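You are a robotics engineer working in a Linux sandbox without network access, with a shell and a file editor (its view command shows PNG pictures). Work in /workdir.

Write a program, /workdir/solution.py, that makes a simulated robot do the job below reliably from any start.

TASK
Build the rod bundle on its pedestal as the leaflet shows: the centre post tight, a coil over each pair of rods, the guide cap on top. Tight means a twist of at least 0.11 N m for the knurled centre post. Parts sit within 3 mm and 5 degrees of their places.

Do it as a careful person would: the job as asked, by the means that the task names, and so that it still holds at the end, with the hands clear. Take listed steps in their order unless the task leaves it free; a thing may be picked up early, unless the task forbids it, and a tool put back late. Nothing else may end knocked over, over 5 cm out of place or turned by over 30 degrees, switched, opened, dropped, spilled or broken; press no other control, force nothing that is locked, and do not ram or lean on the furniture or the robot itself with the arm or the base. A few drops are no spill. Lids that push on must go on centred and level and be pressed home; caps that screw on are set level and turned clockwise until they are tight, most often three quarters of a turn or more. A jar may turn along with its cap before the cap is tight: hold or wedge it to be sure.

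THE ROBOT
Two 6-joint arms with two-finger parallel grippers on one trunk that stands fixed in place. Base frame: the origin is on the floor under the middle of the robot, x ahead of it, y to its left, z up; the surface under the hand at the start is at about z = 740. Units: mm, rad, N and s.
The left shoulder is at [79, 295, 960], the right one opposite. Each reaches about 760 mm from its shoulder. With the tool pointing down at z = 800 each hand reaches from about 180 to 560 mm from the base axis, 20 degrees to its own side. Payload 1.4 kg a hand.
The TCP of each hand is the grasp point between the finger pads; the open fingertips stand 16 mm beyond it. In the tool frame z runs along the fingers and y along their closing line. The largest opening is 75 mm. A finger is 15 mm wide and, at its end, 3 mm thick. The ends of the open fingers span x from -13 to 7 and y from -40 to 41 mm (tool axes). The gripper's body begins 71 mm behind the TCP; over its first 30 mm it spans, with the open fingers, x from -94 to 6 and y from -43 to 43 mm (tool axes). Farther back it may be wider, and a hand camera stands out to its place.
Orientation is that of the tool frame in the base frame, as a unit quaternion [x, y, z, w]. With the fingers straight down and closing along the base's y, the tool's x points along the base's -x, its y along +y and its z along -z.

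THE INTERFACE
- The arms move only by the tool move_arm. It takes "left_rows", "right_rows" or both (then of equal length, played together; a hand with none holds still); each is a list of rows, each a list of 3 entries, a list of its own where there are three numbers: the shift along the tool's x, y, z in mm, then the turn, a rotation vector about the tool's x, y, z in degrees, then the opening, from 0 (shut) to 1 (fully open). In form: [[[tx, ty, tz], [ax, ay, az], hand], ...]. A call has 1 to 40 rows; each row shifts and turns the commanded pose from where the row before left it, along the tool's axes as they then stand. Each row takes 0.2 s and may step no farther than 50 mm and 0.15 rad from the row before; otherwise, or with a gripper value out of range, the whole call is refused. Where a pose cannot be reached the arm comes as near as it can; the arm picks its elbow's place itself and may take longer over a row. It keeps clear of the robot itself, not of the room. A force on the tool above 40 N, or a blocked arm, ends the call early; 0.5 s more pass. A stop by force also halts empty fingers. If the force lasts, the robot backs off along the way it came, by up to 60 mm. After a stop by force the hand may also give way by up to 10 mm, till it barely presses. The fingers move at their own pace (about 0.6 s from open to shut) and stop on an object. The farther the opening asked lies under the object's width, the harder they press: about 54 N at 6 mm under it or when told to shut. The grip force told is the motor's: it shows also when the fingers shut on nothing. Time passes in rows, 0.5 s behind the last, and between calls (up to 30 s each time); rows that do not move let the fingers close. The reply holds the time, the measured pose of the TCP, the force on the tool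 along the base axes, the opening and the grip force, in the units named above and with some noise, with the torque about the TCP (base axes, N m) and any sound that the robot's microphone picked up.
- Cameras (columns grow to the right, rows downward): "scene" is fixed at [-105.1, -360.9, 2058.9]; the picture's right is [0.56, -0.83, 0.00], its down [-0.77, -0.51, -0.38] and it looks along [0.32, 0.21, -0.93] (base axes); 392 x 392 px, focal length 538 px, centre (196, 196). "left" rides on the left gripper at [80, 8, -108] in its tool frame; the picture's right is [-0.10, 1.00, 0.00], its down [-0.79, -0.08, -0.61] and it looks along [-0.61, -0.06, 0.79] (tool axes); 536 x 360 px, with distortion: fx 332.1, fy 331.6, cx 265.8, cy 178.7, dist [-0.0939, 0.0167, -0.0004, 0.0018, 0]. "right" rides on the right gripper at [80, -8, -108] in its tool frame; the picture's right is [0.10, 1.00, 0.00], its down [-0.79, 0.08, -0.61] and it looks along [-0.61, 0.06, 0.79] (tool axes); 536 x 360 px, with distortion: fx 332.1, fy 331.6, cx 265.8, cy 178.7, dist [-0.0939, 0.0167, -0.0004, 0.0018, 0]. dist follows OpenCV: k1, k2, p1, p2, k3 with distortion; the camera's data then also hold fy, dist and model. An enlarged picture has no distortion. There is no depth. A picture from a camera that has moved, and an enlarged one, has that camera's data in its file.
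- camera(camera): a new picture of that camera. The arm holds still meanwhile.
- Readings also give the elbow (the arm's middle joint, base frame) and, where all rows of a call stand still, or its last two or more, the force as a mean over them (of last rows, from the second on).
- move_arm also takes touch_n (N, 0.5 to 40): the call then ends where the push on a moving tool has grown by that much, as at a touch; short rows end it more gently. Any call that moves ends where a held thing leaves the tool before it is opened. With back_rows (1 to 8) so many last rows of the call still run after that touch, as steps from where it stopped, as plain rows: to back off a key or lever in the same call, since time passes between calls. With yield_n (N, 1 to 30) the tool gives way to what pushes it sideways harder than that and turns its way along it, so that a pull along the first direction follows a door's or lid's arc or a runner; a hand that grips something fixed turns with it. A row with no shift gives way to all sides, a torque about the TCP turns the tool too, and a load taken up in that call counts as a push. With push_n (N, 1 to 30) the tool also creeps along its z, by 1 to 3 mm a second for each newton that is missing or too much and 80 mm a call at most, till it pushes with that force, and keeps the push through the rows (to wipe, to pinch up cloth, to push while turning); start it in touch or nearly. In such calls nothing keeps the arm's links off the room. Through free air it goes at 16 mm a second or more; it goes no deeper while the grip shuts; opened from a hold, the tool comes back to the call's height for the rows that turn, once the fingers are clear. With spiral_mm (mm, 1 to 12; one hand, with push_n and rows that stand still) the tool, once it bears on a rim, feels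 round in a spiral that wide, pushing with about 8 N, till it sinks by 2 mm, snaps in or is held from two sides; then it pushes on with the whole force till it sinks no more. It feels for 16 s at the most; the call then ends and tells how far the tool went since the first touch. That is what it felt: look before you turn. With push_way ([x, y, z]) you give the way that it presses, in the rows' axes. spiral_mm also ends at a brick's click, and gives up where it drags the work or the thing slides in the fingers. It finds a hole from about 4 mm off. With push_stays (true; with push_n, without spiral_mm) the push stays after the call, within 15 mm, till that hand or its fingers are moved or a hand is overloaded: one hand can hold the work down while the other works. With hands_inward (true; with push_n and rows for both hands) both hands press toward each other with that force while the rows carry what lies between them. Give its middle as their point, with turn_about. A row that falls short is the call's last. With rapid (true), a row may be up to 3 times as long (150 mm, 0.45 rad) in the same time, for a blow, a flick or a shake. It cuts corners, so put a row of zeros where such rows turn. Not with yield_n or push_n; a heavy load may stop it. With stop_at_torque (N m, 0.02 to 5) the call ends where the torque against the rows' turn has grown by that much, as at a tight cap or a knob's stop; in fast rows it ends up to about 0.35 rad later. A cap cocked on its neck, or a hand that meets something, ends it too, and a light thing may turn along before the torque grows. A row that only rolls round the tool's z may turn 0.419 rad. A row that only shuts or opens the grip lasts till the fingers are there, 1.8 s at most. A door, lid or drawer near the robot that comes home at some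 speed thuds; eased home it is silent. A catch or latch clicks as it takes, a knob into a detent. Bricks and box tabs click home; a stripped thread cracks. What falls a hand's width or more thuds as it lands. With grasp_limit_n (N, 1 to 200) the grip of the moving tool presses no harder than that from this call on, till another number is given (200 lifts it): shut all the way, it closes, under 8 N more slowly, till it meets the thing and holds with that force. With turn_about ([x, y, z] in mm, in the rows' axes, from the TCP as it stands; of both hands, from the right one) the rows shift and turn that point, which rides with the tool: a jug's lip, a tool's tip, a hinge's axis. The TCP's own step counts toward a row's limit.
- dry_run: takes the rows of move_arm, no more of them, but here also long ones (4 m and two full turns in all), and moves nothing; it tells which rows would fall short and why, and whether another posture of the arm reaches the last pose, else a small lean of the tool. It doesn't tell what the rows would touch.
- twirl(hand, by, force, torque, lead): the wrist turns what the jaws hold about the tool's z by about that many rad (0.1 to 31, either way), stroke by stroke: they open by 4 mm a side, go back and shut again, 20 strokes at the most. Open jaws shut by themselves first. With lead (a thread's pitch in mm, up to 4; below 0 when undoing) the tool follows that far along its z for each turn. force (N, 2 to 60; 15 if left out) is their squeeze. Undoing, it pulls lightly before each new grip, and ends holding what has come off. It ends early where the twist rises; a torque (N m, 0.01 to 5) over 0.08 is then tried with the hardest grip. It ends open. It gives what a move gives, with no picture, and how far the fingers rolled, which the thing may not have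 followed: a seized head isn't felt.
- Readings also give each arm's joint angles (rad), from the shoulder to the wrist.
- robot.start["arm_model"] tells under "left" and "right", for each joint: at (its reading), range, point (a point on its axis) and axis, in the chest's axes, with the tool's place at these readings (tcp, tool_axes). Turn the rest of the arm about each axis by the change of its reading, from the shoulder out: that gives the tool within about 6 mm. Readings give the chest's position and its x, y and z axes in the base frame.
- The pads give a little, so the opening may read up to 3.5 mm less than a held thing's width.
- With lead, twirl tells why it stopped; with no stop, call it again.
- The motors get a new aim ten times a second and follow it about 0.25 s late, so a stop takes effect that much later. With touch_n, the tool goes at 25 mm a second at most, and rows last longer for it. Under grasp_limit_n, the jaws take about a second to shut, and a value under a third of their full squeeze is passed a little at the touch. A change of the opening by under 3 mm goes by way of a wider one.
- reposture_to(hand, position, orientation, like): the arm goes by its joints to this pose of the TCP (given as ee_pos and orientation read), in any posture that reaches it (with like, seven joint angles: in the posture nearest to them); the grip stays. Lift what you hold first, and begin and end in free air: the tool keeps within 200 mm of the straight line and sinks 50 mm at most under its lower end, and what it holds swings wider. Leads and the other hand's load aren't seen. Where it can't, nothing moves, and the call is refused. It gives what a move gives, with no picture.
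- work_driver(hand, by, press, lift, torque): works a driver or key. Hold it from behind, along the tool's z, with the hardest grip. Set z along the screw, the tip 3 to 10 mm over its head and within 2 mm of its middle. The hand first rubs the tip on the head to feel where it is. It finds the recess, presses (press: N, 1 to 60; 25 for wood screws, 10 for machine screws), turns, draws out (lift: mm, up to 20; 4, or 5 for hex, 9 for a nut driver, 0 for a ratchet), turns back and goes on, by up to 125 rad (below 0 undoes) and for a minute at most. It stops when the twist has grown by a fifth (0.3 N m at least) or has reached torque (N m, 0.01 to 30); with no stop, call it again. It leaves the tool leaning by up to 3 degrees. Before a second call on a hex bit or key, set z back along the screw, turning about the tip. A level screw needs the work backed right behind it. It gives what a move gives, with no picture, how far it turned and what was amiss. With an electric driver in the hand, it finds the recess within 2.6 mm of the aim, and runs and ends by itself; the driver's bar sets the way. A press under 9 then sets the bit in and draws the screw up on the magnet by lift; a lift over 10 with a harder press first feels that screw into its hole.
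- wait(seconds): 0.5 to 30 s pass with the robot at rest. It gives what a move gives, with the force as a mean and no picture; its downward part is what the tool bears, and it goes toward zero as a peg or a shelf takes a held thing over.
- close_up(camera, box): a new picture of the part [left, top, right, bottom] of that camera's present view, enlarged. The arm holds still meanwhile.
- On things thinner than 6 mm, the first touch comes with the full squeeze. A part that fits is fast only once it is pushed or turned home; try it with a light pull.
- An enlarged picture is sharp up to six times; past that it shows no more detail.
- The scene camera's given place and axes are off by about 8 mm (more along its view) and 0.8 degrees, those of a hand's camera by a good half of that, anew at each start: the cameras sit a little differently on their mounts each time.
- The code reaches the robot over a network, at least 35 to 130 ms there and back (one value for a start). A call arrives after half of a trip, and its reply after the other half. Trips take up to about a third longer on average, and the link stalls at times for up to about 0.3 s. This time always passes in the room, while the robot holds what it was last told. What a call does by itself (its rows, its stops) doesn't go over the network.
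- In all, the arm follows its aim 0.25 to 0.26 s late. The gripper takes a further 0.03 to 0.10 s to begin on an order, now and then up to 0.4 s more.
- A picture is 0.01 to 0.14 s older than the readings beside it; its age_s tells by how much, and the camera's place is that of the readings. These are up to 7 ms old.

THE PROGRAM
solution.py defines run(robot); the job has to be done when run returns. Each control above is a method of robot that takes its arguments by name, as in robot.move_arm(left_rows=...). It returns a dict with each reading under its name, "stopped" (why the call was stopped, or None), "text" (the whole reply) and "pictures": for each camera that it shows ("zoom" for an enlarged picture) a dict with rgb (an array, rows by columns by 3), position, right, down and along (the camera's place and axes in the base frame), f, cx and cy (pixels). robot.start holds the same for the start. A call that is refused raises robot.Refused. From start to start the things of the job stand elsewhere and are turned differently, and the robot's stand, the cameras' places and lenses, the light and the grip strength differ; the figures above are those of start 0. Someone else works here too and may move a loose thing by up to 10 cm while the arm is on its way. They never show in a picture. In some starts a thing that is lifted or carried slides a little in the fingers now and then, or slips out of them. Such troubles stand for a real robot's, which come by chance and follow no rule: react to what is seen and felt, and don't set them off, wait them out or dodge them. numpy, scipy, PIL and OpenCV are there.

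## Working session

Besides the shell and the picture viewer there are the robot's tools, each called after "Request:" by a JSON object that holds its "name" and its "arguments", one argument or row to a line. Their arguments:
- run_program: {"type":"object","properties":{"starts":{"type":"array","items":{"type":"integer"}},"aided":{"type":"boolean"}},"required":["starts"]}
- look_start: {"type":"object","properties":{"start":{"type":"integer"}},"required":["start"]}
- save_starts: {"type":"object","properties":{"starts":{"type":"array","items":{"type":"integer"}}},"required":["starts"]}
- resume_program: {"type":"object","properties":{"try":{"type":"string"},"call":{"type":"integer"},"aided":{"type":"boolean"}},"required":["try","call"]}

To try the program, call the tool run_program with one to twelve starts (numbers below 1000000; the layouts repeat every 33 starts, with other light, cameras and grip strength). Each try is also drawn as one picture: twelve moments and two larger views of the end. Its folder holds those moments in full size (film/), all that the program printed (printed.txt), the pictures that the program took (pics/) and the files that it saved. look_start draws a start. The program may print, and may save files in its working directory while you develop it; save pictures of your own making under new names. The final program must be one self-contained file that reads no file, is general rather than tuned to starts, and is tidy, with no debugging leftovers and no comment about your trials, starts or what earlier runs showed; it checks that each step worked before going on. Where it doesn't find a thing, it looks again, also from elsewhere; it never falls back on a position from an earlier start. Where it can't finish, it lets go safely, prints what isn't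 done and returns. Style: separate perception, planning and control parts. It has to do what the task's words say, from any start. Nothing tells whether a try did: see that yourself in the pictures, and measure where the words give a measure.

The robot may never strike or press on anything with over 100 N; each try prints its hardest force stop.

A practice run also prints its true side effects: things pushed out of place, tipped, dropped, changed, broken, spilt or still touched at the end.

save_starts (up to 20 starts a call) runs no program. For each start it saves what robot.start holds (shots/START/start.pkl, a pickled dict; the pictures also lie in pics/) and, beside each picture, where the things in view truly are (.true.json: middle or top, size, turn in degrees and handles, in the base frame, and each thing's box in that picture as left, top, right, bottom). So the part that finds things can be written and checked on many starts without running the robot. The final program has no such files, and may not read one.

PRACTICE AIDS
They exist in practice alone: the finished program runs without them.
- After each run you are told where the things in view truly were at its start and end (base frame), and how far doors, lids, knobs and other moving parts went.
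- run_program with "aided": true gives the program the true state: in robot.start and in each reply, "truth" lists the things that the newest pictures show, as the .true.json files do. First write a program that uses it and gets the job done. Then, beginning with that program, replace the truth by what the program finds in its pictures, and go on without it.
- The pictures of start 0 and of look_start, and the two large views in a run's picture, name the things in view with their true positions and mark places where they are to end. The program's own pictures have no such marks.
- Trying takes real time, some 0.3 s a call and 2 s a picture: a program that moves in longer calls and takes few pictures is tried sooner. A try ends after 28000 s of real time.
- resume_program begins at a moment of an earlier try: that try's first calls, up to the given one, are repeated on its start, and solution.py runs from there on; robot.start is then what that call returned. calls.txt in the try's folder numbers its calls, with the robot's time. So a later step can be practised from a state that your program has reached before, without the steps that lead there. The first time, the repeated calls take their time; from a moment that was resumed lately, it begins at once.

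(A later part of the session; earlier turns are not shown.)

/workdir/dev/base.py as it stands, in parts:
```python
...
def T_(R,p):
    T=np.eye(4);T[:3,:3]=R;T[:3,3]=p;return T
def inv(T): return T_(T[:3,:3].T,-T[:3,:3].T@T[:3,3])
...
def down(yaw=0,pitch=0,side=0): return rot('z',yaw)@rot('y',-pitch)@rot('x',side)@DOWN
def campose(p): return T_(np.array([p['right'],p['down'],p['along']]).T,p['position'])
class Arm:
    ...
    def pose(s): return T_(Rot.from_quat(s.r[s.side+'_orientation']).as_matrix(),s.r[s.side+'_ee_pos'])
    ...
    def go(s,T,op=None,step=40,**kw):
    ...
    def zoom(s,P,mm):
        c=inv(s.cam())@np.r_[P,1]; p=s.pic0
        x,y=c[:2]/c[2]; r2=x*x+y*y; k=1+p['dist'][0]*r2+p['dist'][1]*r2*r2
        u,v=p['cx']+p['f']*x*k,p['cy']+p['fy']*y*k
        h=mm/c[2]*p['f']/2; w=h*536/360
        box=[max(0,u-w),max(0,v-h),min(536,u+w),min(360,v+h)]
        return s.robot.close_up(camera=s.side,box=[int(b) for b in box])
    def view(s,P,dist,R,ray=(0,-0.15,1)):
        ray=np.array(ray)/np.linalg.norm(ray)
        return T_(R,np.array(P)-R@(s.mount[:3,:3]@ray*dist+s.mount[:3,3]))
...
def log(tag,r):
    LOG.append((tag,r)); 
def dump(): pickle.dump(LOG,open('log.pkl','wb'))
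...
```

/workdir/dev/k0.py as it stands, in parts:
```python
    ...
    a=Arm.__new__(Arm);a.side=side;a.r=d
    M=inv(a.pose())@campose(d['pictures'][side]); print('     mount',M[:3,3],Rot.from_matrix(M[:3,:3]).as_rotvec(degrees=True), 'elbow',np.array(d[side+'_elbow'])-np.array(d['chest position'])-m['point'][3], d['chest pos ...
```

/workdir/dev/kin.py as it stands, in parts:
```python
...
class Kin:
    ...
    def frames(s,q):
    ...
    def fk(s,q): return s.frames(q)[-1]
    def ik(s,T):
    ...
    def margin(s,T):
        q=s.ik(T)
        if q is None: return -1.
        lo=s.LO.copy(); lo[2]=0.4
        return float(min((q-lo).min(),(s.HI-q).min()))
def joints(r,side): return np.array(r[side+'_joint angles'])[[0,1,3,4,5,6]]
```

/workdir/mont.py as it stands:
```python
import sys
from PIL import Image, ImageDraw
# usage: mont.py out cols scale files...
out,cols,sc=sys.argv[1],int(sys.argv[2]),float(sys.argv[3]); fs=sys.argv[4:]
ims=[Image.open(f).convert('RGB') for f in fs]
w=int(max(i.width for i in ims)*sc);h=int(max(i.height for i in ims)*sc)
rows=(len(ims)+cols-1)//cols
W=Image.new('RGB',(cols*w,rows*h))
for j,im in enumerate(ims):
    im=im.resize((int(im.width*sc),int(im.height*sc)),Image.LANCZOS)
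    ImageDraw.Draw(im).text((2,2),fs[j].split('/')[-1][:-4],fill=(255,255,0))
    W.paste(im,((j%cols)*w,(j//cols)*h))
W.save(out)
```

View /workdir/v/a.png

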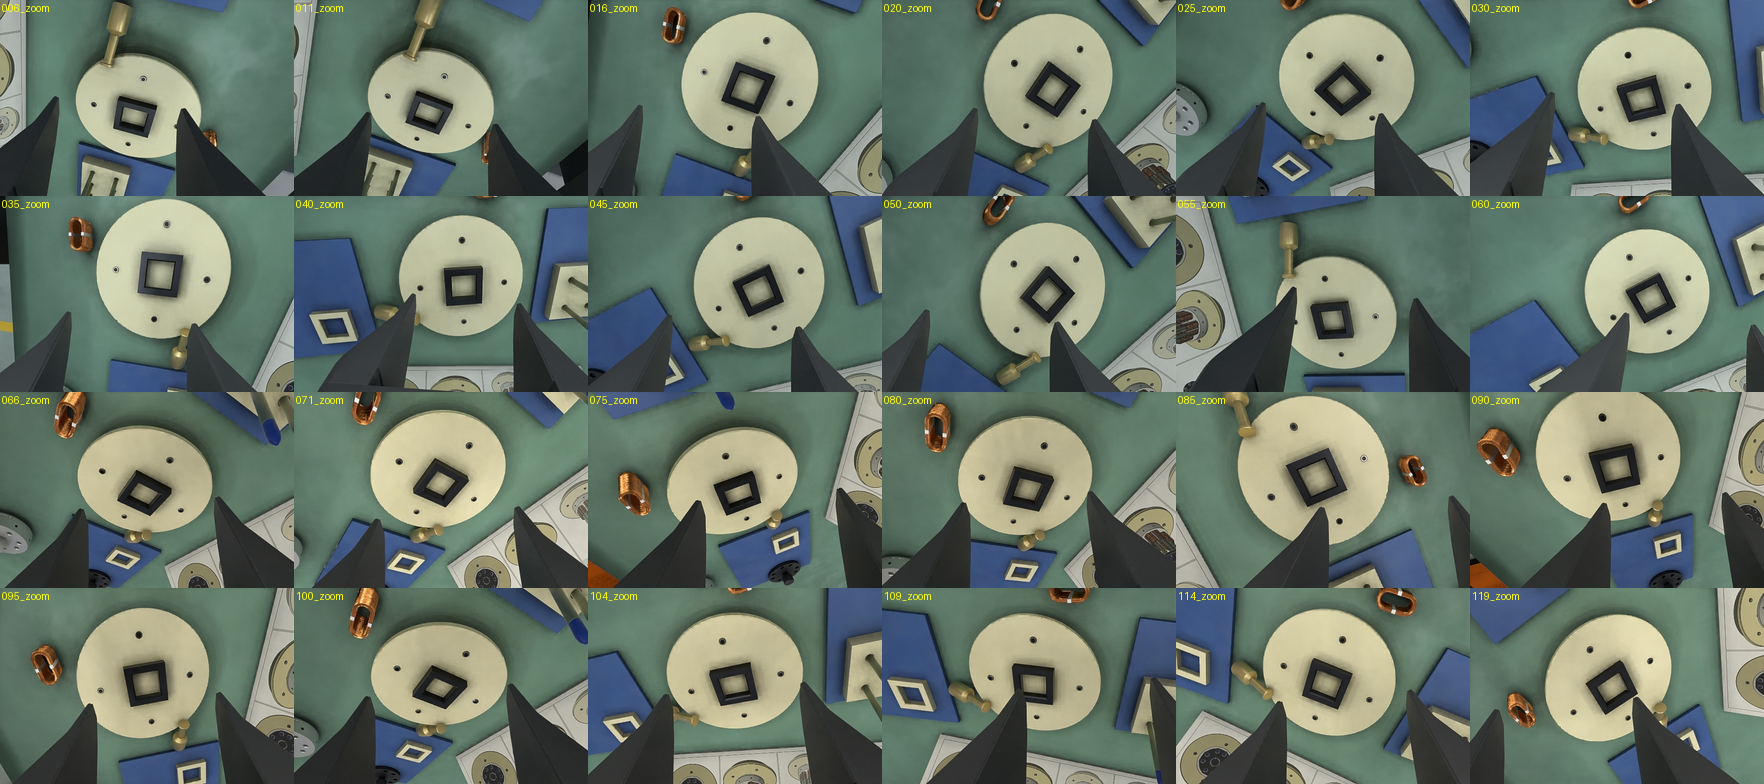

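```bash
cd /workdir && cat > dev/fit.py <<'E'
from scipy.ndimage import map_coordinates
def ap(T,P): return P@T[:3,:3].T+T[:3,3]
def twist(x): return T_(Rot.from_rotvec(x[3:]).as_matrix(),x[:3])
LUM=np.array([1,1,1.])/3
class View:
    def __init__(s,p,cam=None):
        s.rgb=p['rgb']; s.f,s.cx,s.cy=p['f'],p['cx'],p['cy']; s.cam=campose(p) if cam is None else cam
        s.img=cv2.GaussianBlur(p['rgb'].astype(np.float32),(0,0),0.8)
    def px(s,Pc): return Pc[...,:2]/Pc[...,2:]*s.f+[s.cx-.5,s.cy-.5]
    def sample(s,uv):
        return cv2.remap(s.img,uv[...,0].astype(np.float32),uv[...,1].astype(np.float32),cv2.INTER_CUBIC,borderMode=cv2.BORDER_REPLICATE)
def circle(r,z,n,w,c=(0,0)):
    a=(np.arange(n)+.5)*2*np.pi/n; o=np.c_[np.cos(a),np.sin(a),0*a]
    return np.c_[o*r+[c[0],c[1],z],np.c_[-o[:,1],o[:,0],0*a],np.tile(w,(n,1))]
def line(a,b,n,w):
    a,b=np.array(a,float),np.array(b,float); t=(np.arange(n)[:,None]+1)/(n+1)
    return np.c_[a+(b-a)*t,np.tile((b-a)/np.linalg.norm(b-a),(n,1)),np.tile(w,(n,1))]
STEPS=np.r_[0.7,1.5,2.5,4,6,np.arange(8,60,3.),np.arange(60,130,5.)]
def hidden(P,c,inside):
    d=c-P; d/=np.linalg.norm(d,axis=1)[:,None]
    return inside(P[:,None]+d[:,None]*STEPS[:,None]).any(1)
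def search(v,T,E,win):
    """E rows: point, tangent, colour weight (rise toward the left of the tangent, seen from the camera)"""
    Pc=ap(T,E[:,:3]); uv=v.px(Pc); t=v.px(Pc+0.1*E[:,3:6]@T[:3,:3].T)-uv
    t/=np.linalg.norm(t,axis=1)[:,None]+1e-9; n=np.c_[t[:,1],-t[:,0]]
    o=np.arange(-win-1,win+1.01,.5)
    prof=sum(v.sample(uv[:,None]+n[:,None]*o[:,None]+k*t[:,None]) for k in(-1,0,1))/3
    g=(prof[:,2:]-prof[:,:-2]); o=o[1:-1]
    r=np.einsum('nkc,nc->nk',g,E[:,6:9]); free=~E[:,6:9].any(1); r[free]=np.linalg.norm(g[free],axis=2)/1.7
    pk=np.zeros_like(r); m=(r[:,1:-1]>=r[:,2:])&(r[:,1:-1]>r[:,:-2]); pk[:,1:-1]=np.where(m,r[:,1:-1],0)
    k=np.argmax(np.sqrt(np.maximum(pk,0))*np.exp(-.5*(o/win)**2),1).clip(1,len(o)-2); i=np.arange(len(k))
    a,b,c=r[i,k-1],r[i,k],r[i,k+1]; d=o[k]+.25*(a-c)/np.minimum(a-2*b+c,-1e-6)
    h,w=v.img.shape[:2]
    ok=(pk[i,k]>2.5)&(uv[:,0]>3)&(uv[:,0]<w-4)&(uv[:,1]>3)&(uv[:,1]<h-4)
    return uv+n*d[:,None],n,ok*np.minimum(pk[i,k]/8,1),d
def fit(v,model,T,wins=(14,10,7,5,3,2,2),prior=(20,.1)):
    T=T.copy()
    for win in wins:
        c=inv(T)[:3,3]; E=model.edges(c); E=E[~hidden(E[:,:3],c,model.inside)]
        q,n,w,d=search(v,T,E,win)
        for it in range(3):
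            Pc=ap(T,E[:,:3]); e=((q-v.px(Pc))*n).sum(1)
            g=np.c_[n,-(n*Pc[:,:2]).sum(1)/Pc[:,2]]*v.f/Pc[:,2:]@T[:3,:3]
            J=np.c_[g,np.cross(E[:,:3],g)]
            sc=max(win/(2+it*1.5),.4); W=w/(1+(e/sc)**2)**2/sc**2
            x=np.linalg.solve(J.T@(J*W[:,None])+np.diag(np.repeat(prior,3)**-2.),J.T@(W*e))
            T=T@twist(x)
    return T,dict(E=E,q=q,n=n,w=w,e=e,score=float(np.mean((w>.3)*(abs(e)<1))))
def draw(v,T,info,sc=2,gam=.7):
    im=cv2.resize((255*(v.rgb/255.)**gam).astype('uint8'),None,fx=sc,fy=sc,interpolation=cv2.INTER_CUBIC)
    for p,e,w in zip(v.px(ap(T,info['E'][:,:3])),info['e'],info['w']):
        cv2.circle(im,tuple(int(x) for x in (p+.5)*sc),1,(0,255,0) if abs(e)<1 and w>.3 else (255,0,0),-1)
    return im
def sq(h,z,n,w):
    c=[(h,-h,z),(h,h,z),(-h,h,z),(-h,-h,z)]
    return [line(c[i],c[(i+1)%4],n,w) for i in range(4)]
class Ped:
    names=['zd','R','ho','hi','rs','ps']
    def __init__(s,p=(-10,82,24,15,4.5,56)): s.p=np.array(p,float)
    def edges(s,c):
        zd,R,ho,hi,rs,ps=s.p
        E=[circle(R,zd,90,LUM)]+[circle(rs,zd,12,-LUM,(ps*np.cos(a),ps*np.sin(a))) for a in np.arange(4)*np.pi/2]
        for i,(x,y) in enumerate([(1,0),(0,1),(-1,0),(0,-1)]):
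            out=c[0]*x+c[1]*y
            E.append(sq(ho,zd if out>ho else 0,10,-LUM)[i])
        return np.vstack(E)
    def inside(s,P):
        zd,R,ho,hi,rs,ps=s.p; m=np.maximum(abs(P[...,0]),abs(P[...,1]))
        return (P[...,2]<-.1)&(m<ho-.1)&(m>hi+.1)
E
cat > dev/c1.py <<'E'
for f in ['base','kin','fit']: exec(open(f'dev/{f}.py').read())
from scipy.optimize import least_squares
from scipy import ndimage as ni
def init(v,Tw):
    im=v.img; cream=(im[...,0]>im[...,2]*1.08)&(im[...,0]>im[...,1]*.85)&(im.sum(2)>330)
    lab,n=ni.label(cream); k=np.argmax(np.bincount(lab.ravel())[1:])+1; m=lab==k
    hole=ni.binary_fill_holes(m)&~m; lab,n=ni.label(hole)
    if n==0 or np.bincount(lab.ravel())[1:].max()<500: mm=m
    else: mm=lab==np.argmax(np.bincount(lab.ravel())[1:])+1
    y,x=ni.center_of_mass(mm); T=inv(v.cam)@Tw
    d=np.array([(x-v.cx)/v.f,(y-v.cy)/v.f,1]); p=ap(T,np.array([0,0,-5.]))
    Rr=Rot.align_vectors([d],[p])[0].as_matrix(); return T_(Rr,[0,0,0])@T
M=Ped(); data=[]
for st in [0,4,12]:
    L=pickle.load(open(f'runs/006_start{st}/log.pkl','rb')); Tw=T_(np.eye(3),[*L[0][1][:2],782])
    for side,d in L[1:]:
        v=View(d['z']['pictures']['zoom']); data.append(dict(st=st,side=side,v=v,T=init(v,Tw),Tw=Tw,d=d))
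for rnd in range(4):
    for D in data: D['T'],D['i']=fit(D['v'],M,D['T'])
    H=np.zeros((6,6));b=np.zeros(6)
    for D in data:
        if D['i']['score']<.3: continue
        T,v,i=D['T'],D['v'],D['i']; c=inv(T)[:3,3]; E0=M.edges(c); vis=~hidden(E0[:,:3],c,M.inside)
        if vis.sum()!=len(i['e']): continue
        def res(T,p):
            E=Ped(p).edges(c)[vis]; return ((i['q']-v.px(ap(T,E[:,:3])))*i['n']).sum(1)
        e=res(T,M.p); Jp=np.array([(res(T,M.p+1e-3*x)-e)/1e-3 for x in np.eye(6)]).T; Jt=np.array([(res(T@twist(1e-4*x),M.p)-e)/1e-4 for x in np.eye(6)]).T
        Jp[abs(Jp)>100]=0
        W=np.sqrt(i['w']/(1+(e/1.5)**2)**2); Jp*=W[:,None];Jt*=W[:,None];e=e*W
        Q=np.linalg.qr(Jt)[0]; Jp-=Q@(Q.T@Jp); H+=Jp.T@Jp;b-=Jp.T@e
    H+=np.diag([1,1e9,1,1,1,1]); M.p+=np.linalg.solve(H,b); print(M.p,np.mean([D['i']['score'] for D in data]))
ims=[draw(D['v'],D['T'],D['i'],1.5) for D in data[::36]]
cv2.imwrite('v/a.png',np.vstack([np.hstack(ims[:2]),np.hstack(ims[2:4])])[:,:,::-1])
out=[]
for D in data:
    C=D['Tw']@inv(D['T']); r=D['d']['r']; side=D['side']; a=Arm.__new__(Arm);a.side=side;a.r=r
    out.append(dict(st=D['st'],side=side,C=C,Cr=D['v'].cam,q=joints(r,side),tool=a.pose(),cmd=D['d']['cmd'],q0=D['d']['q0'],score=D['i']['score']))
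pickle.dump(out,open('dev/cal.pkl','wb'))
for o in out[:48:2]:
    m=inv(o['tool'])@o['Cr']; t=o['C']@inv(m); d=inv(o['tool'])@t
    print(o['side'],'%.2f'%o['score'],o['q'],t[:3,3]-o['tool'][:3,3],Rot.from_matrix(d[:3,:3]).as_rotvec(degrees=True),np.degrees(Kin(o['side']).ik(o['cmd'])-o['q']))
E
python3 dev/c1.py
```

```text
[-10.83  82.    24.01  15.     4.1   56.08] 0.6657693508114857
[-10.7   82.    24.06  15.     3.94  56.1 ] 0.773915418227216
[-10.66  82.    24.07  15.     3.88  56.11] 0.7933052434456929
[-10.67  82.    24.07  15.     3.87  56.12] 0.8028245942571786
right 0.22 [0.68 0.12 1.96 0.76 1.44 0.36] [ 21.32 -60.3  -36.04] [-14.12  -7.18   4.  ] [ 0.3  -0.73  0.87 -0.89 -0.5  -0.32]
right 0.90 [ 0.41  0.18  1.84  1.05  1.34 -0.64] [ -1.32 -17.42   7.12] [-1.85  4.14  3.28] [-0.21  0.82 -0.83  0.34 -0.46  0.3 ]
right 0.19 [ 0.61  0.41  1.56  1.15  1.38 -0.22] [ 17.97  83.6  -19.04] [19.88 22.33 12.5 ] [ 0.13  0.56 -0.43  0.31 -0.32  0.14]
right 0.92 [0.63 0.4  1.39 1.18 1.44 1.28] [ -2.41 -12.78   3.94] [6.   0.36 3.05] [ 0.09  0.95 -0.99  0.41  0.29 -0.31]
right 0.24 [0.27 0.16 1.94 0.99 1.27 0.41] [-25.73 -11.07 -57.41] [-13.64 -10.93   8.8 ] [-0.04  0.34 -0.35  0.17 -0.27 -0.01]
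right 0.20 [ 0.61  0.21  1.88  0.95  1.54 -1.45] [  9.46 114.38  22.56] [-23.98  34.97   1.35] [-0.48 -0.59  0.41  0.05 -0.46 -0.46]
right 0.94 [0.54 0.41 1.49 1.23 1.3  1.95] [ 2.41 -7.31  4.42] [ 4.94 -2.94  3.46] [-0.2  -0.7   0.07  0.14 -0.49  0.42]
right 0.90 [ 0.55  0.34  1.62  1.09  1.48 -0.65] [ -0.12 -21.16   7.19] [-2.11  4.13  3.07] [-0.18 -0.56  0.31 -0.35 -0.1  -0.43]
right 0.94 [0.74 0.59 1.15 1.25 1.65 1.58] [ -0.78 -13.59   1.52] [ 6.11 -0.87  1.87] [ 0.12  0.69 -0.46  0.32  0.23  0.23]
right 0.92 [0.5  0.67 1.26 1.26 1.3  1.8 ] [ 2.25 -7.49  6.99] [ 5.24 -2.09  3.3 ] [-0.16  0.79  0.15 -0.08 -0.4   0.43]
right 0.89 [0.78 0.56 1.37 1.3  1.72 0.38] [  0.66 -17.47  11.52] [2.95 3.9  1.89] [ 0.1   0.9  -0.76  0.58  0.15 -0.18]
right 0.89 [0.67 0.26 1.74 0.88 1.48 1.22] [ -4.28 -13.8    1.08] [6.03 0.84 2.36] [-0.42  0.06 -0.55 -0.42 -0.57  0.15]
left 0.92 [ 0.62  0.51  1.42  1.07  1.34 -0.1 ] [ 0.28 -2.85  0.28] [-1.86 -0.57 -1.18] [ 0.14 -0.06  0.15  0.   -0.34  0.21]
left 0.86 [ 0.65  0.46  1.46  1.06  1.32 -1.3 ] [-2.94 -2.85  1.76] [-0.87  1.77 -0.95] [-0.34  0.39 -0.44  0.43 -0.35 -0.32]
left 0.94 [ 1.03  0.69  1.07  1.42  1.82 -0.83] [-3.44 -3.73  0.17] [-1.97  0.85 -1.73] [ 0.29  0.8  -0.28  0.19  0.63 -0.37]
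left 0.80 [ 0.56  0.34  1.7   0.76  1.25 -1.39] [-2.97 -2.55  2.17] [-0.57  1.76 -0.61] [-0.29  0.67 -0.93  0.85 -0.46 -0.32]
left 0.89 [ 0.68  0.95  0.64  1.45  1.48 -0.63] [-1.89 -3.75  0.36] [-1.59  0.53 -1.15] [-0.21  0.51 -0.03 -0.06 -0.58 -0.44]
left 0.22 [ 0.95  0.37  1.66  0.88  1.54 -0.36] [ -9.68   5.98 -39.32] [ -8.58 -13.58   6.92] [ 0.39 -0.55  0.11 -0.22  0.44 -0.37]
left 0.91 [0.63 0.46 1.49 1.17 1.3  1.32] [ 0.88 -0.83 -2.98] [ 0.78 -2.02 -0.71] [-0.29 -0.78  0.44  0.02 -0.5   0.24]
left 0.91 [ 0.85  0.64  1.21  1.15  1.71 -0.67] [-3.63 -4.58  0.1 ] [-1.73  0.31 -1.08] [-0.53 -1.04  0.42 -0.32 -0.31 -0.29]
left 0.86 [ 0.7   0.5   1.43  1.01  1.46 -0.45] [-1.96 -4.6   1.35] [-1.89  0.16 -0.86] [-0.14  0.61 -0.77  0.62 -0.15 -0.33]
left 0.88 [ 0.94  0.43  1.56  0.93  1.83 -1.04] [-3.64 -2.15  1.26] [-1.48  1.05 -1.48] [ 0.13 -0.58 -0.25  0.19  0.51 -0.17]
left 0.86 [0.96 0.76 1.07 1.33 1.86 0.39] [ 0.26 -5.3  -0.75] [-1.18 -1.56 -1.89] [ 0.28  1.02 -1.01  0.6   0.44 -0.24]
left 0.93 [ 0.94  0.42  1.46  1.19  1.67 -0.79] [-2.37 -3.16  0.48] [-1.75  0.65 -1.51] [ 0.1  -1.19  0.8  -0.08  0.34 -0.41]
```

View /workdir/v/a.png

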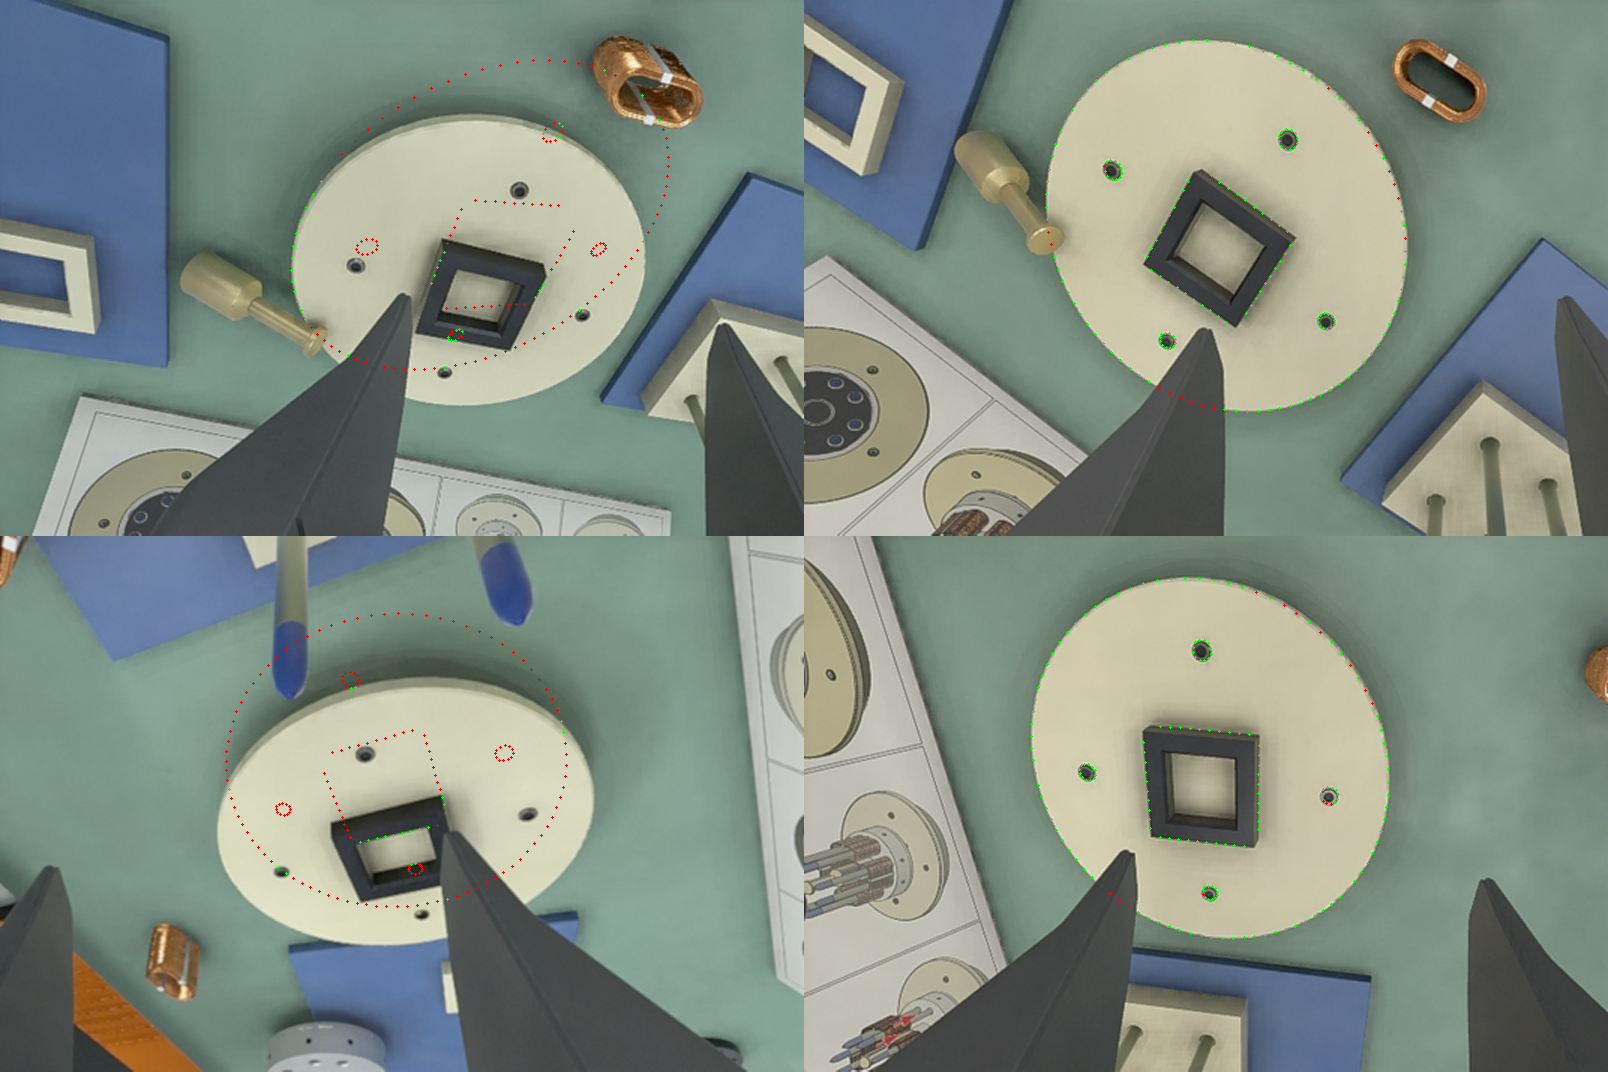

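```bash
cd /workdir && cat > dev/c2.py <<'E'
for f in ['base','kin','fit']: exec(open(f'dev/{f}.py').read())
from scipy.optimize import least_squares
out=[o for o in pickle.load(open('dev/cal.pkl','rb')) if o['score']>.7]
def grav(k,q):
    F=k.frames(q); axes=[(0,2,k.sg),(1,1,1),(2,1,1),(3,1,1),(4,0,k.sg),(5,2,k.sg)]
    masses=[(1,1.2,[0,0,132]),(2,.9,[-50,0,120]),(3,.45,[0,0,50]),(4,.35,[0,0,20]),(5,.7,[10,0,70])]
    tq=np.zeros(6)
    for j,(fi,a,s) in enumerate(axes):
        for b,m,c in masses:
            if b>=fi: tq[j]+=np.cross(ap(F[b],np.array(c,float))-F[fi][:3,3],[0,0,-9.81*m*1e-3])@F[fi][:3,a]*s
    return tq
for use in ['o','om','omg','ombg','omgbs','omgbsB']:
  print('=====',use)
  for st in [0,4,12]:
    for side in ['right','left']:
        D=[o for o in out if o['st']==st and o['side']==side]; k=Kin(side)
        for o in D:
            o['qq']=k.ik(o['tool']); o['g']=grav(k,o['q']); o['m']=inv(o['tool'])@o['Cr']; o['s']=np.sign(o['q']-o['q0'])
        def res(x):
            r=[]
            for o in D:
                q=o['qq']+x[:6]
                if 'g' in use: q=q+x[12:18]*o['g']
                if 'b' in use: q=q+x[18:24]*o['s']
                if 's' in use: q=q+x[24:30]*(o['qq']-[.5,.5,1.5,1,1.57,0])
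                C=k.fk(q)@o['m']@twist(x[6:12]*('m' in use))
                if 'B' in use: C=T_(np.eye(3),k.base)@twist(x[30:36])@T_(np.eye(3),-k.base)@C
                d=inv(C)@o['C']; p=ap(inv(o['C']),np.array([400,-50,775.]))
                r+=[ap(d,p)-p,Rot.from_matrix(d[:3,:3]).as_rotvec(degrees=True)*3]
            return np.r_[np.concatenate(r),x*np.r_[[3]*6,[.1]*3,[30]*3,[30]*6,[30]*6,[10]*6,[.1]*3,[30]*3]]
        s=least_squares(res,np.zeros(36)); r=s.fun[:-36].reshape(-1,6);x=s.x
        print(st,side,len(D),'rms',r[:,:3].std(0),r[:,3:].std(0)/3,'off',np.degrees(x[:6]),'mnt',x[6:9],np.degrees(x[9:12]))
        if 'g' in use: print('       g',np.degrees(x[12:18]),'b',np.degrees(x[18:24]),'s',x[24:30]*100,'B',x[30:33],np.degrees(x[33:]))
E
python3 dev/c2.py
```

```text
===== o
0 right 20 rms [3.78 2.69 1.77] [0.52 0.2  0.33] off [-1.16  2.26 -4.53  7.45  1.05  1.25] mnt [0. 0. 0.] [0. 0. 0.]
0 left 22 rms [1.2  1.07 0.74] [0.27 0.31 0.21] off [ 0.95 -0.34  0.54 -0.96  1.74  2.09] mnt [0. 0. 0.] [0. 0. 0.]
4 right 19 rms [2.52 2.52 1.25] [0.29 0.32 0.19] off [-1.38  1.05 -2.54  4.25 -0.28 -2.72] mnt [0. 0. 0.] [0. 0. 0.]
4 left 20 rms [2.17 1.84 1.35] [0.38 0.2  0.19] off [-0.14  1.4   0.18 -0.57  1.35  1.12] mnt [0. 0. 0.] [0. 0. 0.]
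12 right 21 rms [0.99 0.9  0.87] [0.44 0.41 0.2 ] off [-0.54 -0.37  1.01 -0.25 -1.28 -2.96] mnt [0. 0. 0.] [0. 0. 0.]
12 left 19 rms [0.99 1.37 1.26] [0.16 0.24 0.18] off [-0.23  0.39 -0.28 -0.07  0.17 -0.24] mnt [0. 0. 0.] [0. 0. 0.]
===== om
0 right 20 rms [2.3  2.71 1.9 ] [0.41 0.27 0.37] off [-1.48  2.71 -3.75  5.98  0.76  1.03] mnt [-0.53 -1.16 -7.51] [-0.12 -0.45 -0.53]
0 left 22 rms [0.89 0.98 0.6 ] [0.21 0.28 0.2 ] off [ 0.84 -0.49  0.82 -1.11  1.86  2.26] mnt [-0.09  1.63  0.84] [ 0.01 -0.33  0.13]
4 right 19 rms [1.89 1.96 1.03] [0.28 0.3  0.2 ] off [-1.21  1.58 -2.01  3.11 -0.43 -1.9 ] mnt [-4.05  2.72 -6.04] [ 0.33  0.33 -0.55]
4 left 20 rms [1.03 1.05 0.78] [0.28 0.15 0.2 ] off [-0.14  0.21  0.24  0.52  1.57  1.3 ] mnt [-1.82 -1.36  9.12] [ 0.2  -0.23 -0.04]
12 right 21 rms [0.76 0.94 0.83] [0.21 0.3  0.19] off [-0.43 -0.51  0.97 -0.21 -0.89 -2.99] mnt [ 0.66 -1.16  0.33] [0.11 0.27 0.44]
12 left 19 rms [0.8  0.55 0.71] [0.22 0.19 0.18] off [-0.2  -0.19  0.59 -0.56 -0.13 -0.4 ] mnt [1.37 1.99 1.2 ] [0.35 0.33 0.05]
===== omg
0 right 20 rms [1.02 1.64 0.83] [0.38 0.34 0.26] off [-1.72  5.19 -5.15  6.7   0.61  0.59] mnt [-0.12 -3.71 -6.09] [-0.48 -0.66 -0.47]
       g [ 0.   -0.27  0.07  1.01 -1.46  1.53] b [0. 0. 0. 0. 0. 0.] s [0. 0. 0. 0. 0. 0.] B [0. 0. 0.] [0. 0. 0.]
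0 left 22 rms [0.79 0.68 0.63] [0.21 0.22 0.18] off [ 0.85 -1.92  1.35 -0.64  1.82  2.24] mnt [-0.04 -0.63  4.71] [ 0.21 -0.28  0.12]
       g [-0.    0.1  -0.15  0.94  1.58 -0.28] b [0. 0. 0. 0. 0. 0.] s [0. 0. 0. 0. 0. 0.] B [0. 0. 0.] [0. 0. 0.]
4 right 19 rms [1.05 1.11 0.62] [0.25 0.23 0.21] off [-1.24  2.59 -3.47  4.   -0.43 -2.53] mnt [-2.83  0.43 -4.06] [ 0.07 -0.03 -0.07]
       g [-0.   -0.09  0.09  1.18 -0.94  0.23] b [0. 0. 0. 0. 0. 0.] s [0. 0. 0. 0. 0. 0.] B [0. 0. 0.] [0. 0. 0.]
4 left 20 rms [1.   0.86 0.76] [0.24 0.15 0.17] off [-0.13  0.   -1.13  0.78  1.62  1.35] mnt [-1.81 -2.38 10.49] [ 0.27 -0.29 -0.04]
       g [-0.    0.01  0.21  0.63  0.19  0.44] b [0. 0. 0. 0. 0. 0.] s [0. 0. 0. 0. 0. 0.] B [0. 0. 0.] [0. 0. 0.]
12 right 21 rms [0.72 0.81 0.65] [0.2  0.27 0.17] off [-0.42 -1.68  1.22  0.1  -0.89 -2.88] mnt [ 0.43 -2.44  2.54] [0.22 0.31 0.35]
       g [ 0.    0.11 -0.1   0.92  0.61  0.97] b [0. 0. 0. 0. 0. 0.] s [0. 0. 0. 0. 0. 0.] B [0. 0. 0.] [0. 0. 0.]
12 left 19 rms [0.74 0.55 0.53] [0.19 0.19 0.17] off [-0.18 -0.84  2.77 -0.31 -0.1  -0.47] mnt [1.11 0.72 2.83] [ 0.39  0.38 -0.02]
       g [ 0.    0.06 -0.5   1.07  0.41  0.73] b [0. 0. 0. 0. 0. 0.] s [0. 0. 0. 0. 0. 0.] B [0. 0. 0.] [0. 0. 0.]
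===== ombg
0 right 20 rms [0.84 1.21 0.71] [0.32 0.3  0.22] off [-1.72  5.28 -6.14  6.22  0.63  0.69] mnt [-0.28 -1.72 -8.43] [-0.43 -0.6  -0.49]
       g [-0.   -0.26  0.36  0.5  -1.66  0.67] b [-0.3  -0.05 -0.06 -0.03 -0.19  0.  ] s [0. 0. 0. 0. 0. 0.] B [0. 0. 0.] [0. 0. 0.]
0 left 22 rms [0.41 0.41 0.56] [0.2  0.18 0.13] off [ 0.85 -1.83  0.89 -0.96  1.87  2.2 ] mnt [-0.16  0.53  2.76] [ 0.19 -0.31  0.06]
       g [-0.    0.11 -0.03  0.56  1.38 -0.41] b [-0.15 -0.04  0.    0.   -0.07 -0.06] s [0. 0. 0. 0. 0. 0.] B [0. 0. 0.] [0. 0. 0.]
4 right 19 rms [0.63 0.97 0.49] [0.23 0.25 0.16] off [-1.26  2.85 -4.84  3.64 -0.47 -2.73] mnt [-2.41  1.76 -5.97] [ 0.1  -0.15  0.02]
       g [ 0.   -0.1   0.42  0.32 -0.94  0.1 ] b [-0.2   0.04  0.04 -0.08 -0.13 -0.06] s [0. 0. 0. 0. 0. 0.] B [0. 0. 0.] [0. 0. 0.]
4 left 20 rms [0.8  0.74 0.7 ] [0.2  0.15 0.16] off [-0.11  0.11 -1.07  0.73  1.62  1.29] mnt [-1.84 -2.22  9.65] [ 0.25 -0.26 -0.1 ]
       g [-0.    0.02  0.19  0.56  0.11  0.49] b [-0.11 -0.02 -0.02 -0.04 -0.06 -0.04] s [0. 0. 0. 0. 0. 0.] B [0. 0. 0.] [0. 0. 0.]
12 right 21 rms [0.5  0.67 0.47] [0.17 0.21 0.13] off [-0.37 -1.56  1.68 -0.26 -0.83 -2.86] mnt [ 0.34 -1.12  0.44] [0.15 0.33 0.38]
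       g [ 0.    0.12 -0.16  0.75  0.25  0.1 ] b [-0.14 -0.09 -0.1  -0.02 -0.07 -0.11] s [0. 0. 0. 0. 0. 0.] B [0. 0. 0.] [0. 0. 0.]
12 left 19 rms [0.53 0.51 0.41] [0.18 0.17 0.14] off [-0.2  -0.46  2.94 -0.58 -0.12 -0.45] mnt [1.06 1.79 1.1 ] [0.33 0.36 0.03]
       g [ 0.    0.04 -0.51  0.96  0.36 -0.  ] b [-0.12 -0.05 -0.03  0.   -0.04 -0.07] s [0. 0. 0. 0. 0. 0.] B [0. 0. 0.] [0. 0. 0.]
===== omgbs
0 right 20 rms [0.64 1.04 0.73] [0.31 0.21 0.21] off [-1.57  4.38 -4.89  4.78  0.64  0.76] mnt [ -0.57   0.95 -13.06] [-0.26 -0.56 -0.4 ]
       g [ 0.   -0.11  0.24  1.6   2.15  0.2 ] b [-0.23 -0.07 -0.1  -0.14 -0.16 -0.01] s [-1.75 -1.26  1.18  4.4   3.89 -0.08] B [0. 0. 0.] [0. 0. 0.]
0 left 22 rms [0.41 0.38 0.48] [0.17 0.16 0.12] off [ 0.73 -2.04  2.   -1.09  1.91  2.17] mnt [-0.22  0.92  2.4 ] [ 0.18 -0.29  0.01]
       g [-0.    0.13 -0.22  0.43  1.33 -0.26] b [-0.16  0.01  0.06  0.01 -0.07 -0.07] s [ 0.81 -1.87 -1.51 -1.27  0.68  0.01] B [0. 0. 0.] [0. 0. 0.]
4 right 19 rms [0.56 0.92 0.47] [0.21 0.24 0.17] off [-1.2   3.47 -5.46  3.39 -0.48 -2.78] mnt [-2.25  2.63 -7.26] [ 0.14 -0.2   0.07]
       g [-0.   -0.17  0.59 -0.03  0.45 -0.15] b [-0.15  0.04  0.05 -0.04 -0.1  -0.07] s [-0.92  0.61 -0.18 -0.49  1.26  0.03] B [0. 0. 0.] [0. 0. 0.]
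4 left 20 rms [0.76 0.73 0.68] [0.19 0.15 0.16] off [-0.13 -0.29 -0.8   0.98  1.6   1.27] mnt [-1.83 -2.84 10.39] [ 0.29 -0.23 -0.13]
       g [-0.    0.06  0.1   0.65  1.2   0.4 ] b [-0.11 -0.05 -0.05 -0.03 -0.06 -0.03] s [ 0.13  0.39  0.61 -0.08  0.95 -0.07] B [0. 0. 0.] [0. 0. 0.]
12 right 21 rms [0.5  0.64 0.47] [0.16 0.22 0.12] off [-0.39  0.87 -0.23 -0.11 -0.82 -2.85] mnt [ 0.28 -1.26  0.6 ] [0.18 0.34 0.38]
       g [ 0.   -0.16  0.22  0.25  0.67  0.12] b [-0.14 -0.09 -0.09 -0.03 -0.08 -0.1 ] s [ 0.22  3.15 -0.24 -0.68  0.52 -0.03] B [0. 0. 0.] [0. 0. 0.]
12 left 19 rms [0.42 0.53 0.37] [0.18 0.14 0.13] off [-0.17  1.97  3.3  -0.91 -0.1  -0.43] mnt [ 1.04  2.81 -0.31] [0.35 0.35 0.02]
       g [-0.   -0.23 -0.54  0.88  0.9  -0.2 ] b [-0.12 -0.04  0.    0.02 -0.04 -0.04] s [-0.19  1.26 -1.76 -1.38  0.77 -0.08] B [0. 0. 0.] [0. 0. 0.]
===== omgbsB
0 right 20 rms [0.28 0.32 0.27] [0.15 0.14 0.1 ] off [0.02 0.99 1.01 4.22 0.05 2.29] mnt [ -0.92  -0.02 -10.59] [-0.17 -0.48 -0.26]
       g [ 0.    0.01 -0.09  1.64  1.04 -0.03] b [-0.18 -0.04 -0.02 -0.05 -0.05 -0.  ] s [ 0.14  0.    0.26  2.05 -0.32 -0.16] B [19.54 -1.88 -1.16] [ 0.19 -1.15  0.  ]
0 left 22 rms [0.3  0.2  0.23] [0.13 0.12 0.11] off [ 0.46  0.02 -0.11 -0.77  1.47  1.78] mnt [0.1  0.27 2.64] [ 0.07 -0.23 -0.13]
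       g [ 0.    0.08 -0.03  0.73  0.81 -0.18] b [-0.16 -0.03  0.   -0.01 -0.06 -0.07] s [ 0.3  -0.56 -0.1   0.06 -0.34 -0.03] B [-4.19  0.72  0.39] [-0.14 -0.87 -0.  ]
4 right 19 rms [0.27 0.17 0.3 ] [0.13 0.12 0.09] off [-0.25  0.67 -1.    3.2  -1.21 -1.8 ] mnt [-2.42  2.07 -6.31] [ 0.19 -0.18  0.09]
       g [ 0.    0.06  0.09  0.64  0.   -0.01] b [-0.13 -0.04 -0.01 -0.07 -0.02 -0.06] s [ 0.07 -0.42 -0.08 -0.45 -1.4  -0.01] B [11.05 -2.06 -2.07] [-0.1  -1.25 -0.  ]
4 left 20 rms [0.49 0.33 0.34] [0.12 0.09 0.13] off [0.31 1.07 0.44 0.34 0.58 1.76] mnt [-1.04 -1.79  9.6 ] [ 0.32 -0.35 -0.2 ]
       g [ 0.    0.02 -0.07  0.55  0.38  0.21] b [-0.11 -0.04 -0.01 -0.02 -0.03 -0.03] s [-0.46 -0.22 -0.19 -0.35 -0.6  -0.07] B [2.46 3.15 2.06] [ 0.34 -1.44 -0.  ]
12 right 21 rms [0.25 0.3  0.21] [0.14 0.13 0.08] off [-0.36  0.    0.4  -0.01 -1.46 -2.59] mnt [-0.46 -1.85  1.36] [0.22 0.48 0.33]
       g [ 0.    0.11  0.02  0.48  0.77 -0.11] b [-0.16 -0.03 -0.    0.01 -0.07 -0.04] s [ 0.23 -0.56 -0.05 -0.55 -0.55 -0.11] B [-0.33 -1.55  0.08] [ 0.12 -1.49 -0.  ]
12 left 19 rms [0.2  0.29 0.23] [0.1  0.12 0.08] off [-0.21 -1.12  1.27  0.12 -0.53 -0.32] mnt [2.13 1.67 1.22] [ 0.3   0.22 -0.05]
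       g [-0.    0.22 -0.29  0.59  0.2  -0.02] b [-0.15 -0.03  0.    0.01 -0.09 -0.03] s [ 0.18 -2.81 -0.91 -1.44 -0.8  -0.08] B [-0.4   0.34 -3.02] [-0.1  -1.15  0.  ]
```

```bash
cd /workdir && cat >> dev/base.py <<'E'
def jgo(A,T,op=None,**kw):
    k=Kin(A.side); q0,q1=k.ik(A.cmd),k.ik(T)
    if op is not None: A.open=op
    if q1 is None or k.margin(T)<0: print('unreachable',T[:3,3],q1); return False
    pts=[k.fk(q0+(q1-q0)*t) for t in np.linspace(0,1,5)]
    rows=sum([A.rows(a,b,A.open) for a,b in zip(pts,pts[1:])],[])
    for i in range(0,len(rows),40):
        A.r=A.robot.move_arm(**{A.side+'_rows':rows[i:i+40]},**kw)
        if A.r['stopped'] or 'short' in A.r['text']:
            print(A.r['stopped'],[l for l in A.r['text'].split('\n') if 'short' in l]); A.cmd=A.pose(); return False
    A.cmd=T.copy(); return True
E
cat > dev/e4.py <<'E'
def run(robot):
    R=Arm(robot,'right');L=Arm(robot,'left')
    for A in (L,R):
        for op in (1,.4,0):
            A.go(A.cmd,op); A.r=robot.wait(seconds=1.0)
            log(f'own_{A.side}',dict(r=A.r,z=robot.close_up(camera=A.side,box=[130,80,410,266])))
    jgo(L,T_(down(),[300,300,1000]),1)
    for yaw in (0,45,90,-45,-80):
        jgo(R,T_(down(yaw+20),[330,-130,960]),1)
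        P=ap(R.pose(),np.array([-10,0,-40.]))
        if yaw==0: jgo(L,L.view(P,330,down(-70,50),ray=(0,-.2,1)))
        r=robot.wait(seconds=.5); L.r=r
        log('grip',dict(r=r,z=L.zoom(P,230)))
    jgo(L,T_(down(),[300,300,1000]),1)
    P=np.array([538,-497,772.])
    for pitch,dist in [(50,260),(35,230),(10,230),(-20,230)]:
        T=R.view(P,dist,down(-22,pitch),ray=(0,-.15,1)); up=T.copy();up[2,3]=max(up[2,3],900)
        if pitch==50: jgo(R,up)
        print(T[:3,3]); jgo(R,T)
        log('collar',dict(r=R.r,z=R.zoom(P,110)))
    jgo(R,T_(down(0,20),[330,-330,930]))
    P=np.array([565,-327,764.])
    for pitch,dist in [(40,230),(0,230)]:
        jgo(R,R.view(P,dist,down(0,pitch)))
        log('post',dict(r=R.r,z=R.zoom(P,80)))
    P=np.array([338,-299,762.])
    jgo(R,T_(down(0,20),[330,-330,930]))
    for yaw,pitch,dist in [(80,30,230),(0,0,230)]:
        jgo(R,R.view(P,dist,down(yaw,pitch)))
        log('cap',dict(r=R.r,z=R.zoom(P,100)))
    dump()
E
cat dev/base.py dev/kin.py dev/fit.py dev/e4.py > solution.py
```

```text
(no output)
```

Request:
{"name": "run_program", "arguments": {
  "starts": [17]
}}

```text
start 17: the program ran to its end; ended at 66 s after 53 calls; force stops 0; side effects: none; picture: runs/007_start17/film.png
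truly, at the start (base frame, mm): rod collar middle [538.0, -497.0, 772.0], turned 50.0 degrees; blue-tipped rod middle [436.0, 162.0, 810.0], turned -90.0 degrees; blue-tipped rod middle [436.0, 124.0, 810.0], turned -90.0 degrees; blue-tipped rod middle [436.0, 86.0, 810.0], turned -90.0 degrees; blue-tipped rod middle [436.0, 48.0, 810.0], turned -90.0 degrees; blue-tipped rod middle [480.0, 162.0, 810.0], turned -90.0 degrees; blue-tipped rod middle [480.0, 124.0, 810.0], turned -90.0 degrees; blue-tipped rod middle [480.0, 86.0, 810.0], turned -90.0 degrees; blue-tipped rod middle [480.0, 48.0, 810.0], turned -90.0 degrees; tied copper coil middle [299.0, -94.0, 757.0], turned 169.0 degrees; tied copper coil middle [265.0, 107.0, 757.0], turned 17.0 degrees; tied copper coil middle [642.0, 165.0, 757.0], turned -51.0 degrees; tied copper coil middle [398.0, 329.0, 757.0], turned -7.0 degrees; guide cap middle [338.0, -299.0, 762.0], turned -82.0 degrees; knurled centre post middle [565.0, -327.0, 764.0], turned 88.0 degrees; setting pedestal middle [430.0, -110.0, 761.0], turned -90.0 degrees
truly, at the end (base frame, mm): rod collar middle [538.0, -497.0, 772.0], turned 50.0 degrees; blue-tipped rod middle [436.0, 162.0, 810.0], turned -90.0 degrees; blue-tipped rod middle [436.0, 124.0, 810.0], turned -90.0 degrees; blue-tipped rod middle [436.0, 86.0, 810.0], turned -90.0 degrees; blue-tipped rod middle [436.0, 48.0, 810.0], turned -90.0 degrees; blue-tipped rod middle [480.0, 162.0, 810.0], turned -90.0 degrees; blue-tipped rod middle [480.0, 124.0, 810.0], turned -90.0 degrees; blue-tipped rod middle [480.0, 86.0, 810.0], turned -90.0 degrees; blue-tipped rod middle [480.0, 48.0, 810.0], turned -90.0 degrees; tied copper coil middle [299.0, -94.0, 757.0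], turned 169.0 degrees; tied copper coil middle [265.0, 107.0, 757.0], turned 17.0 degrees; tied copper coil middle [642.0, 165.0, 757.0], turned -51.0 degrees; tied copper coil middle [398.0, 329.0, 757.0], turned -7.0 degrees; guide cap middle [338.0, -299.0, 762.0], turned -82.0 degrees; knurled centre post middle [565.0, -327.0, 764.0], turned 88.0 degrees; collar board middle [443.0, -330.0, 749.0], turned -97.0 degrees
[ 424.73 -455.16  813.9 ]
[ 464.12 -469.51  830.6 ]
[ 493.93 -481.55  858.41]
[ 539.78 -500.08  870.16]
unreachable [ 539.78 -500.08  870.16] None
unreachable [ 534.07 -329.19  857.2 ] None
```

```bash
cd /workdir && python3 mont.py v/a.png 4 0.9 $(ls runs/007_start17/pics/*_zoom.png | tail -n +4)
```

```text
(no output)
```

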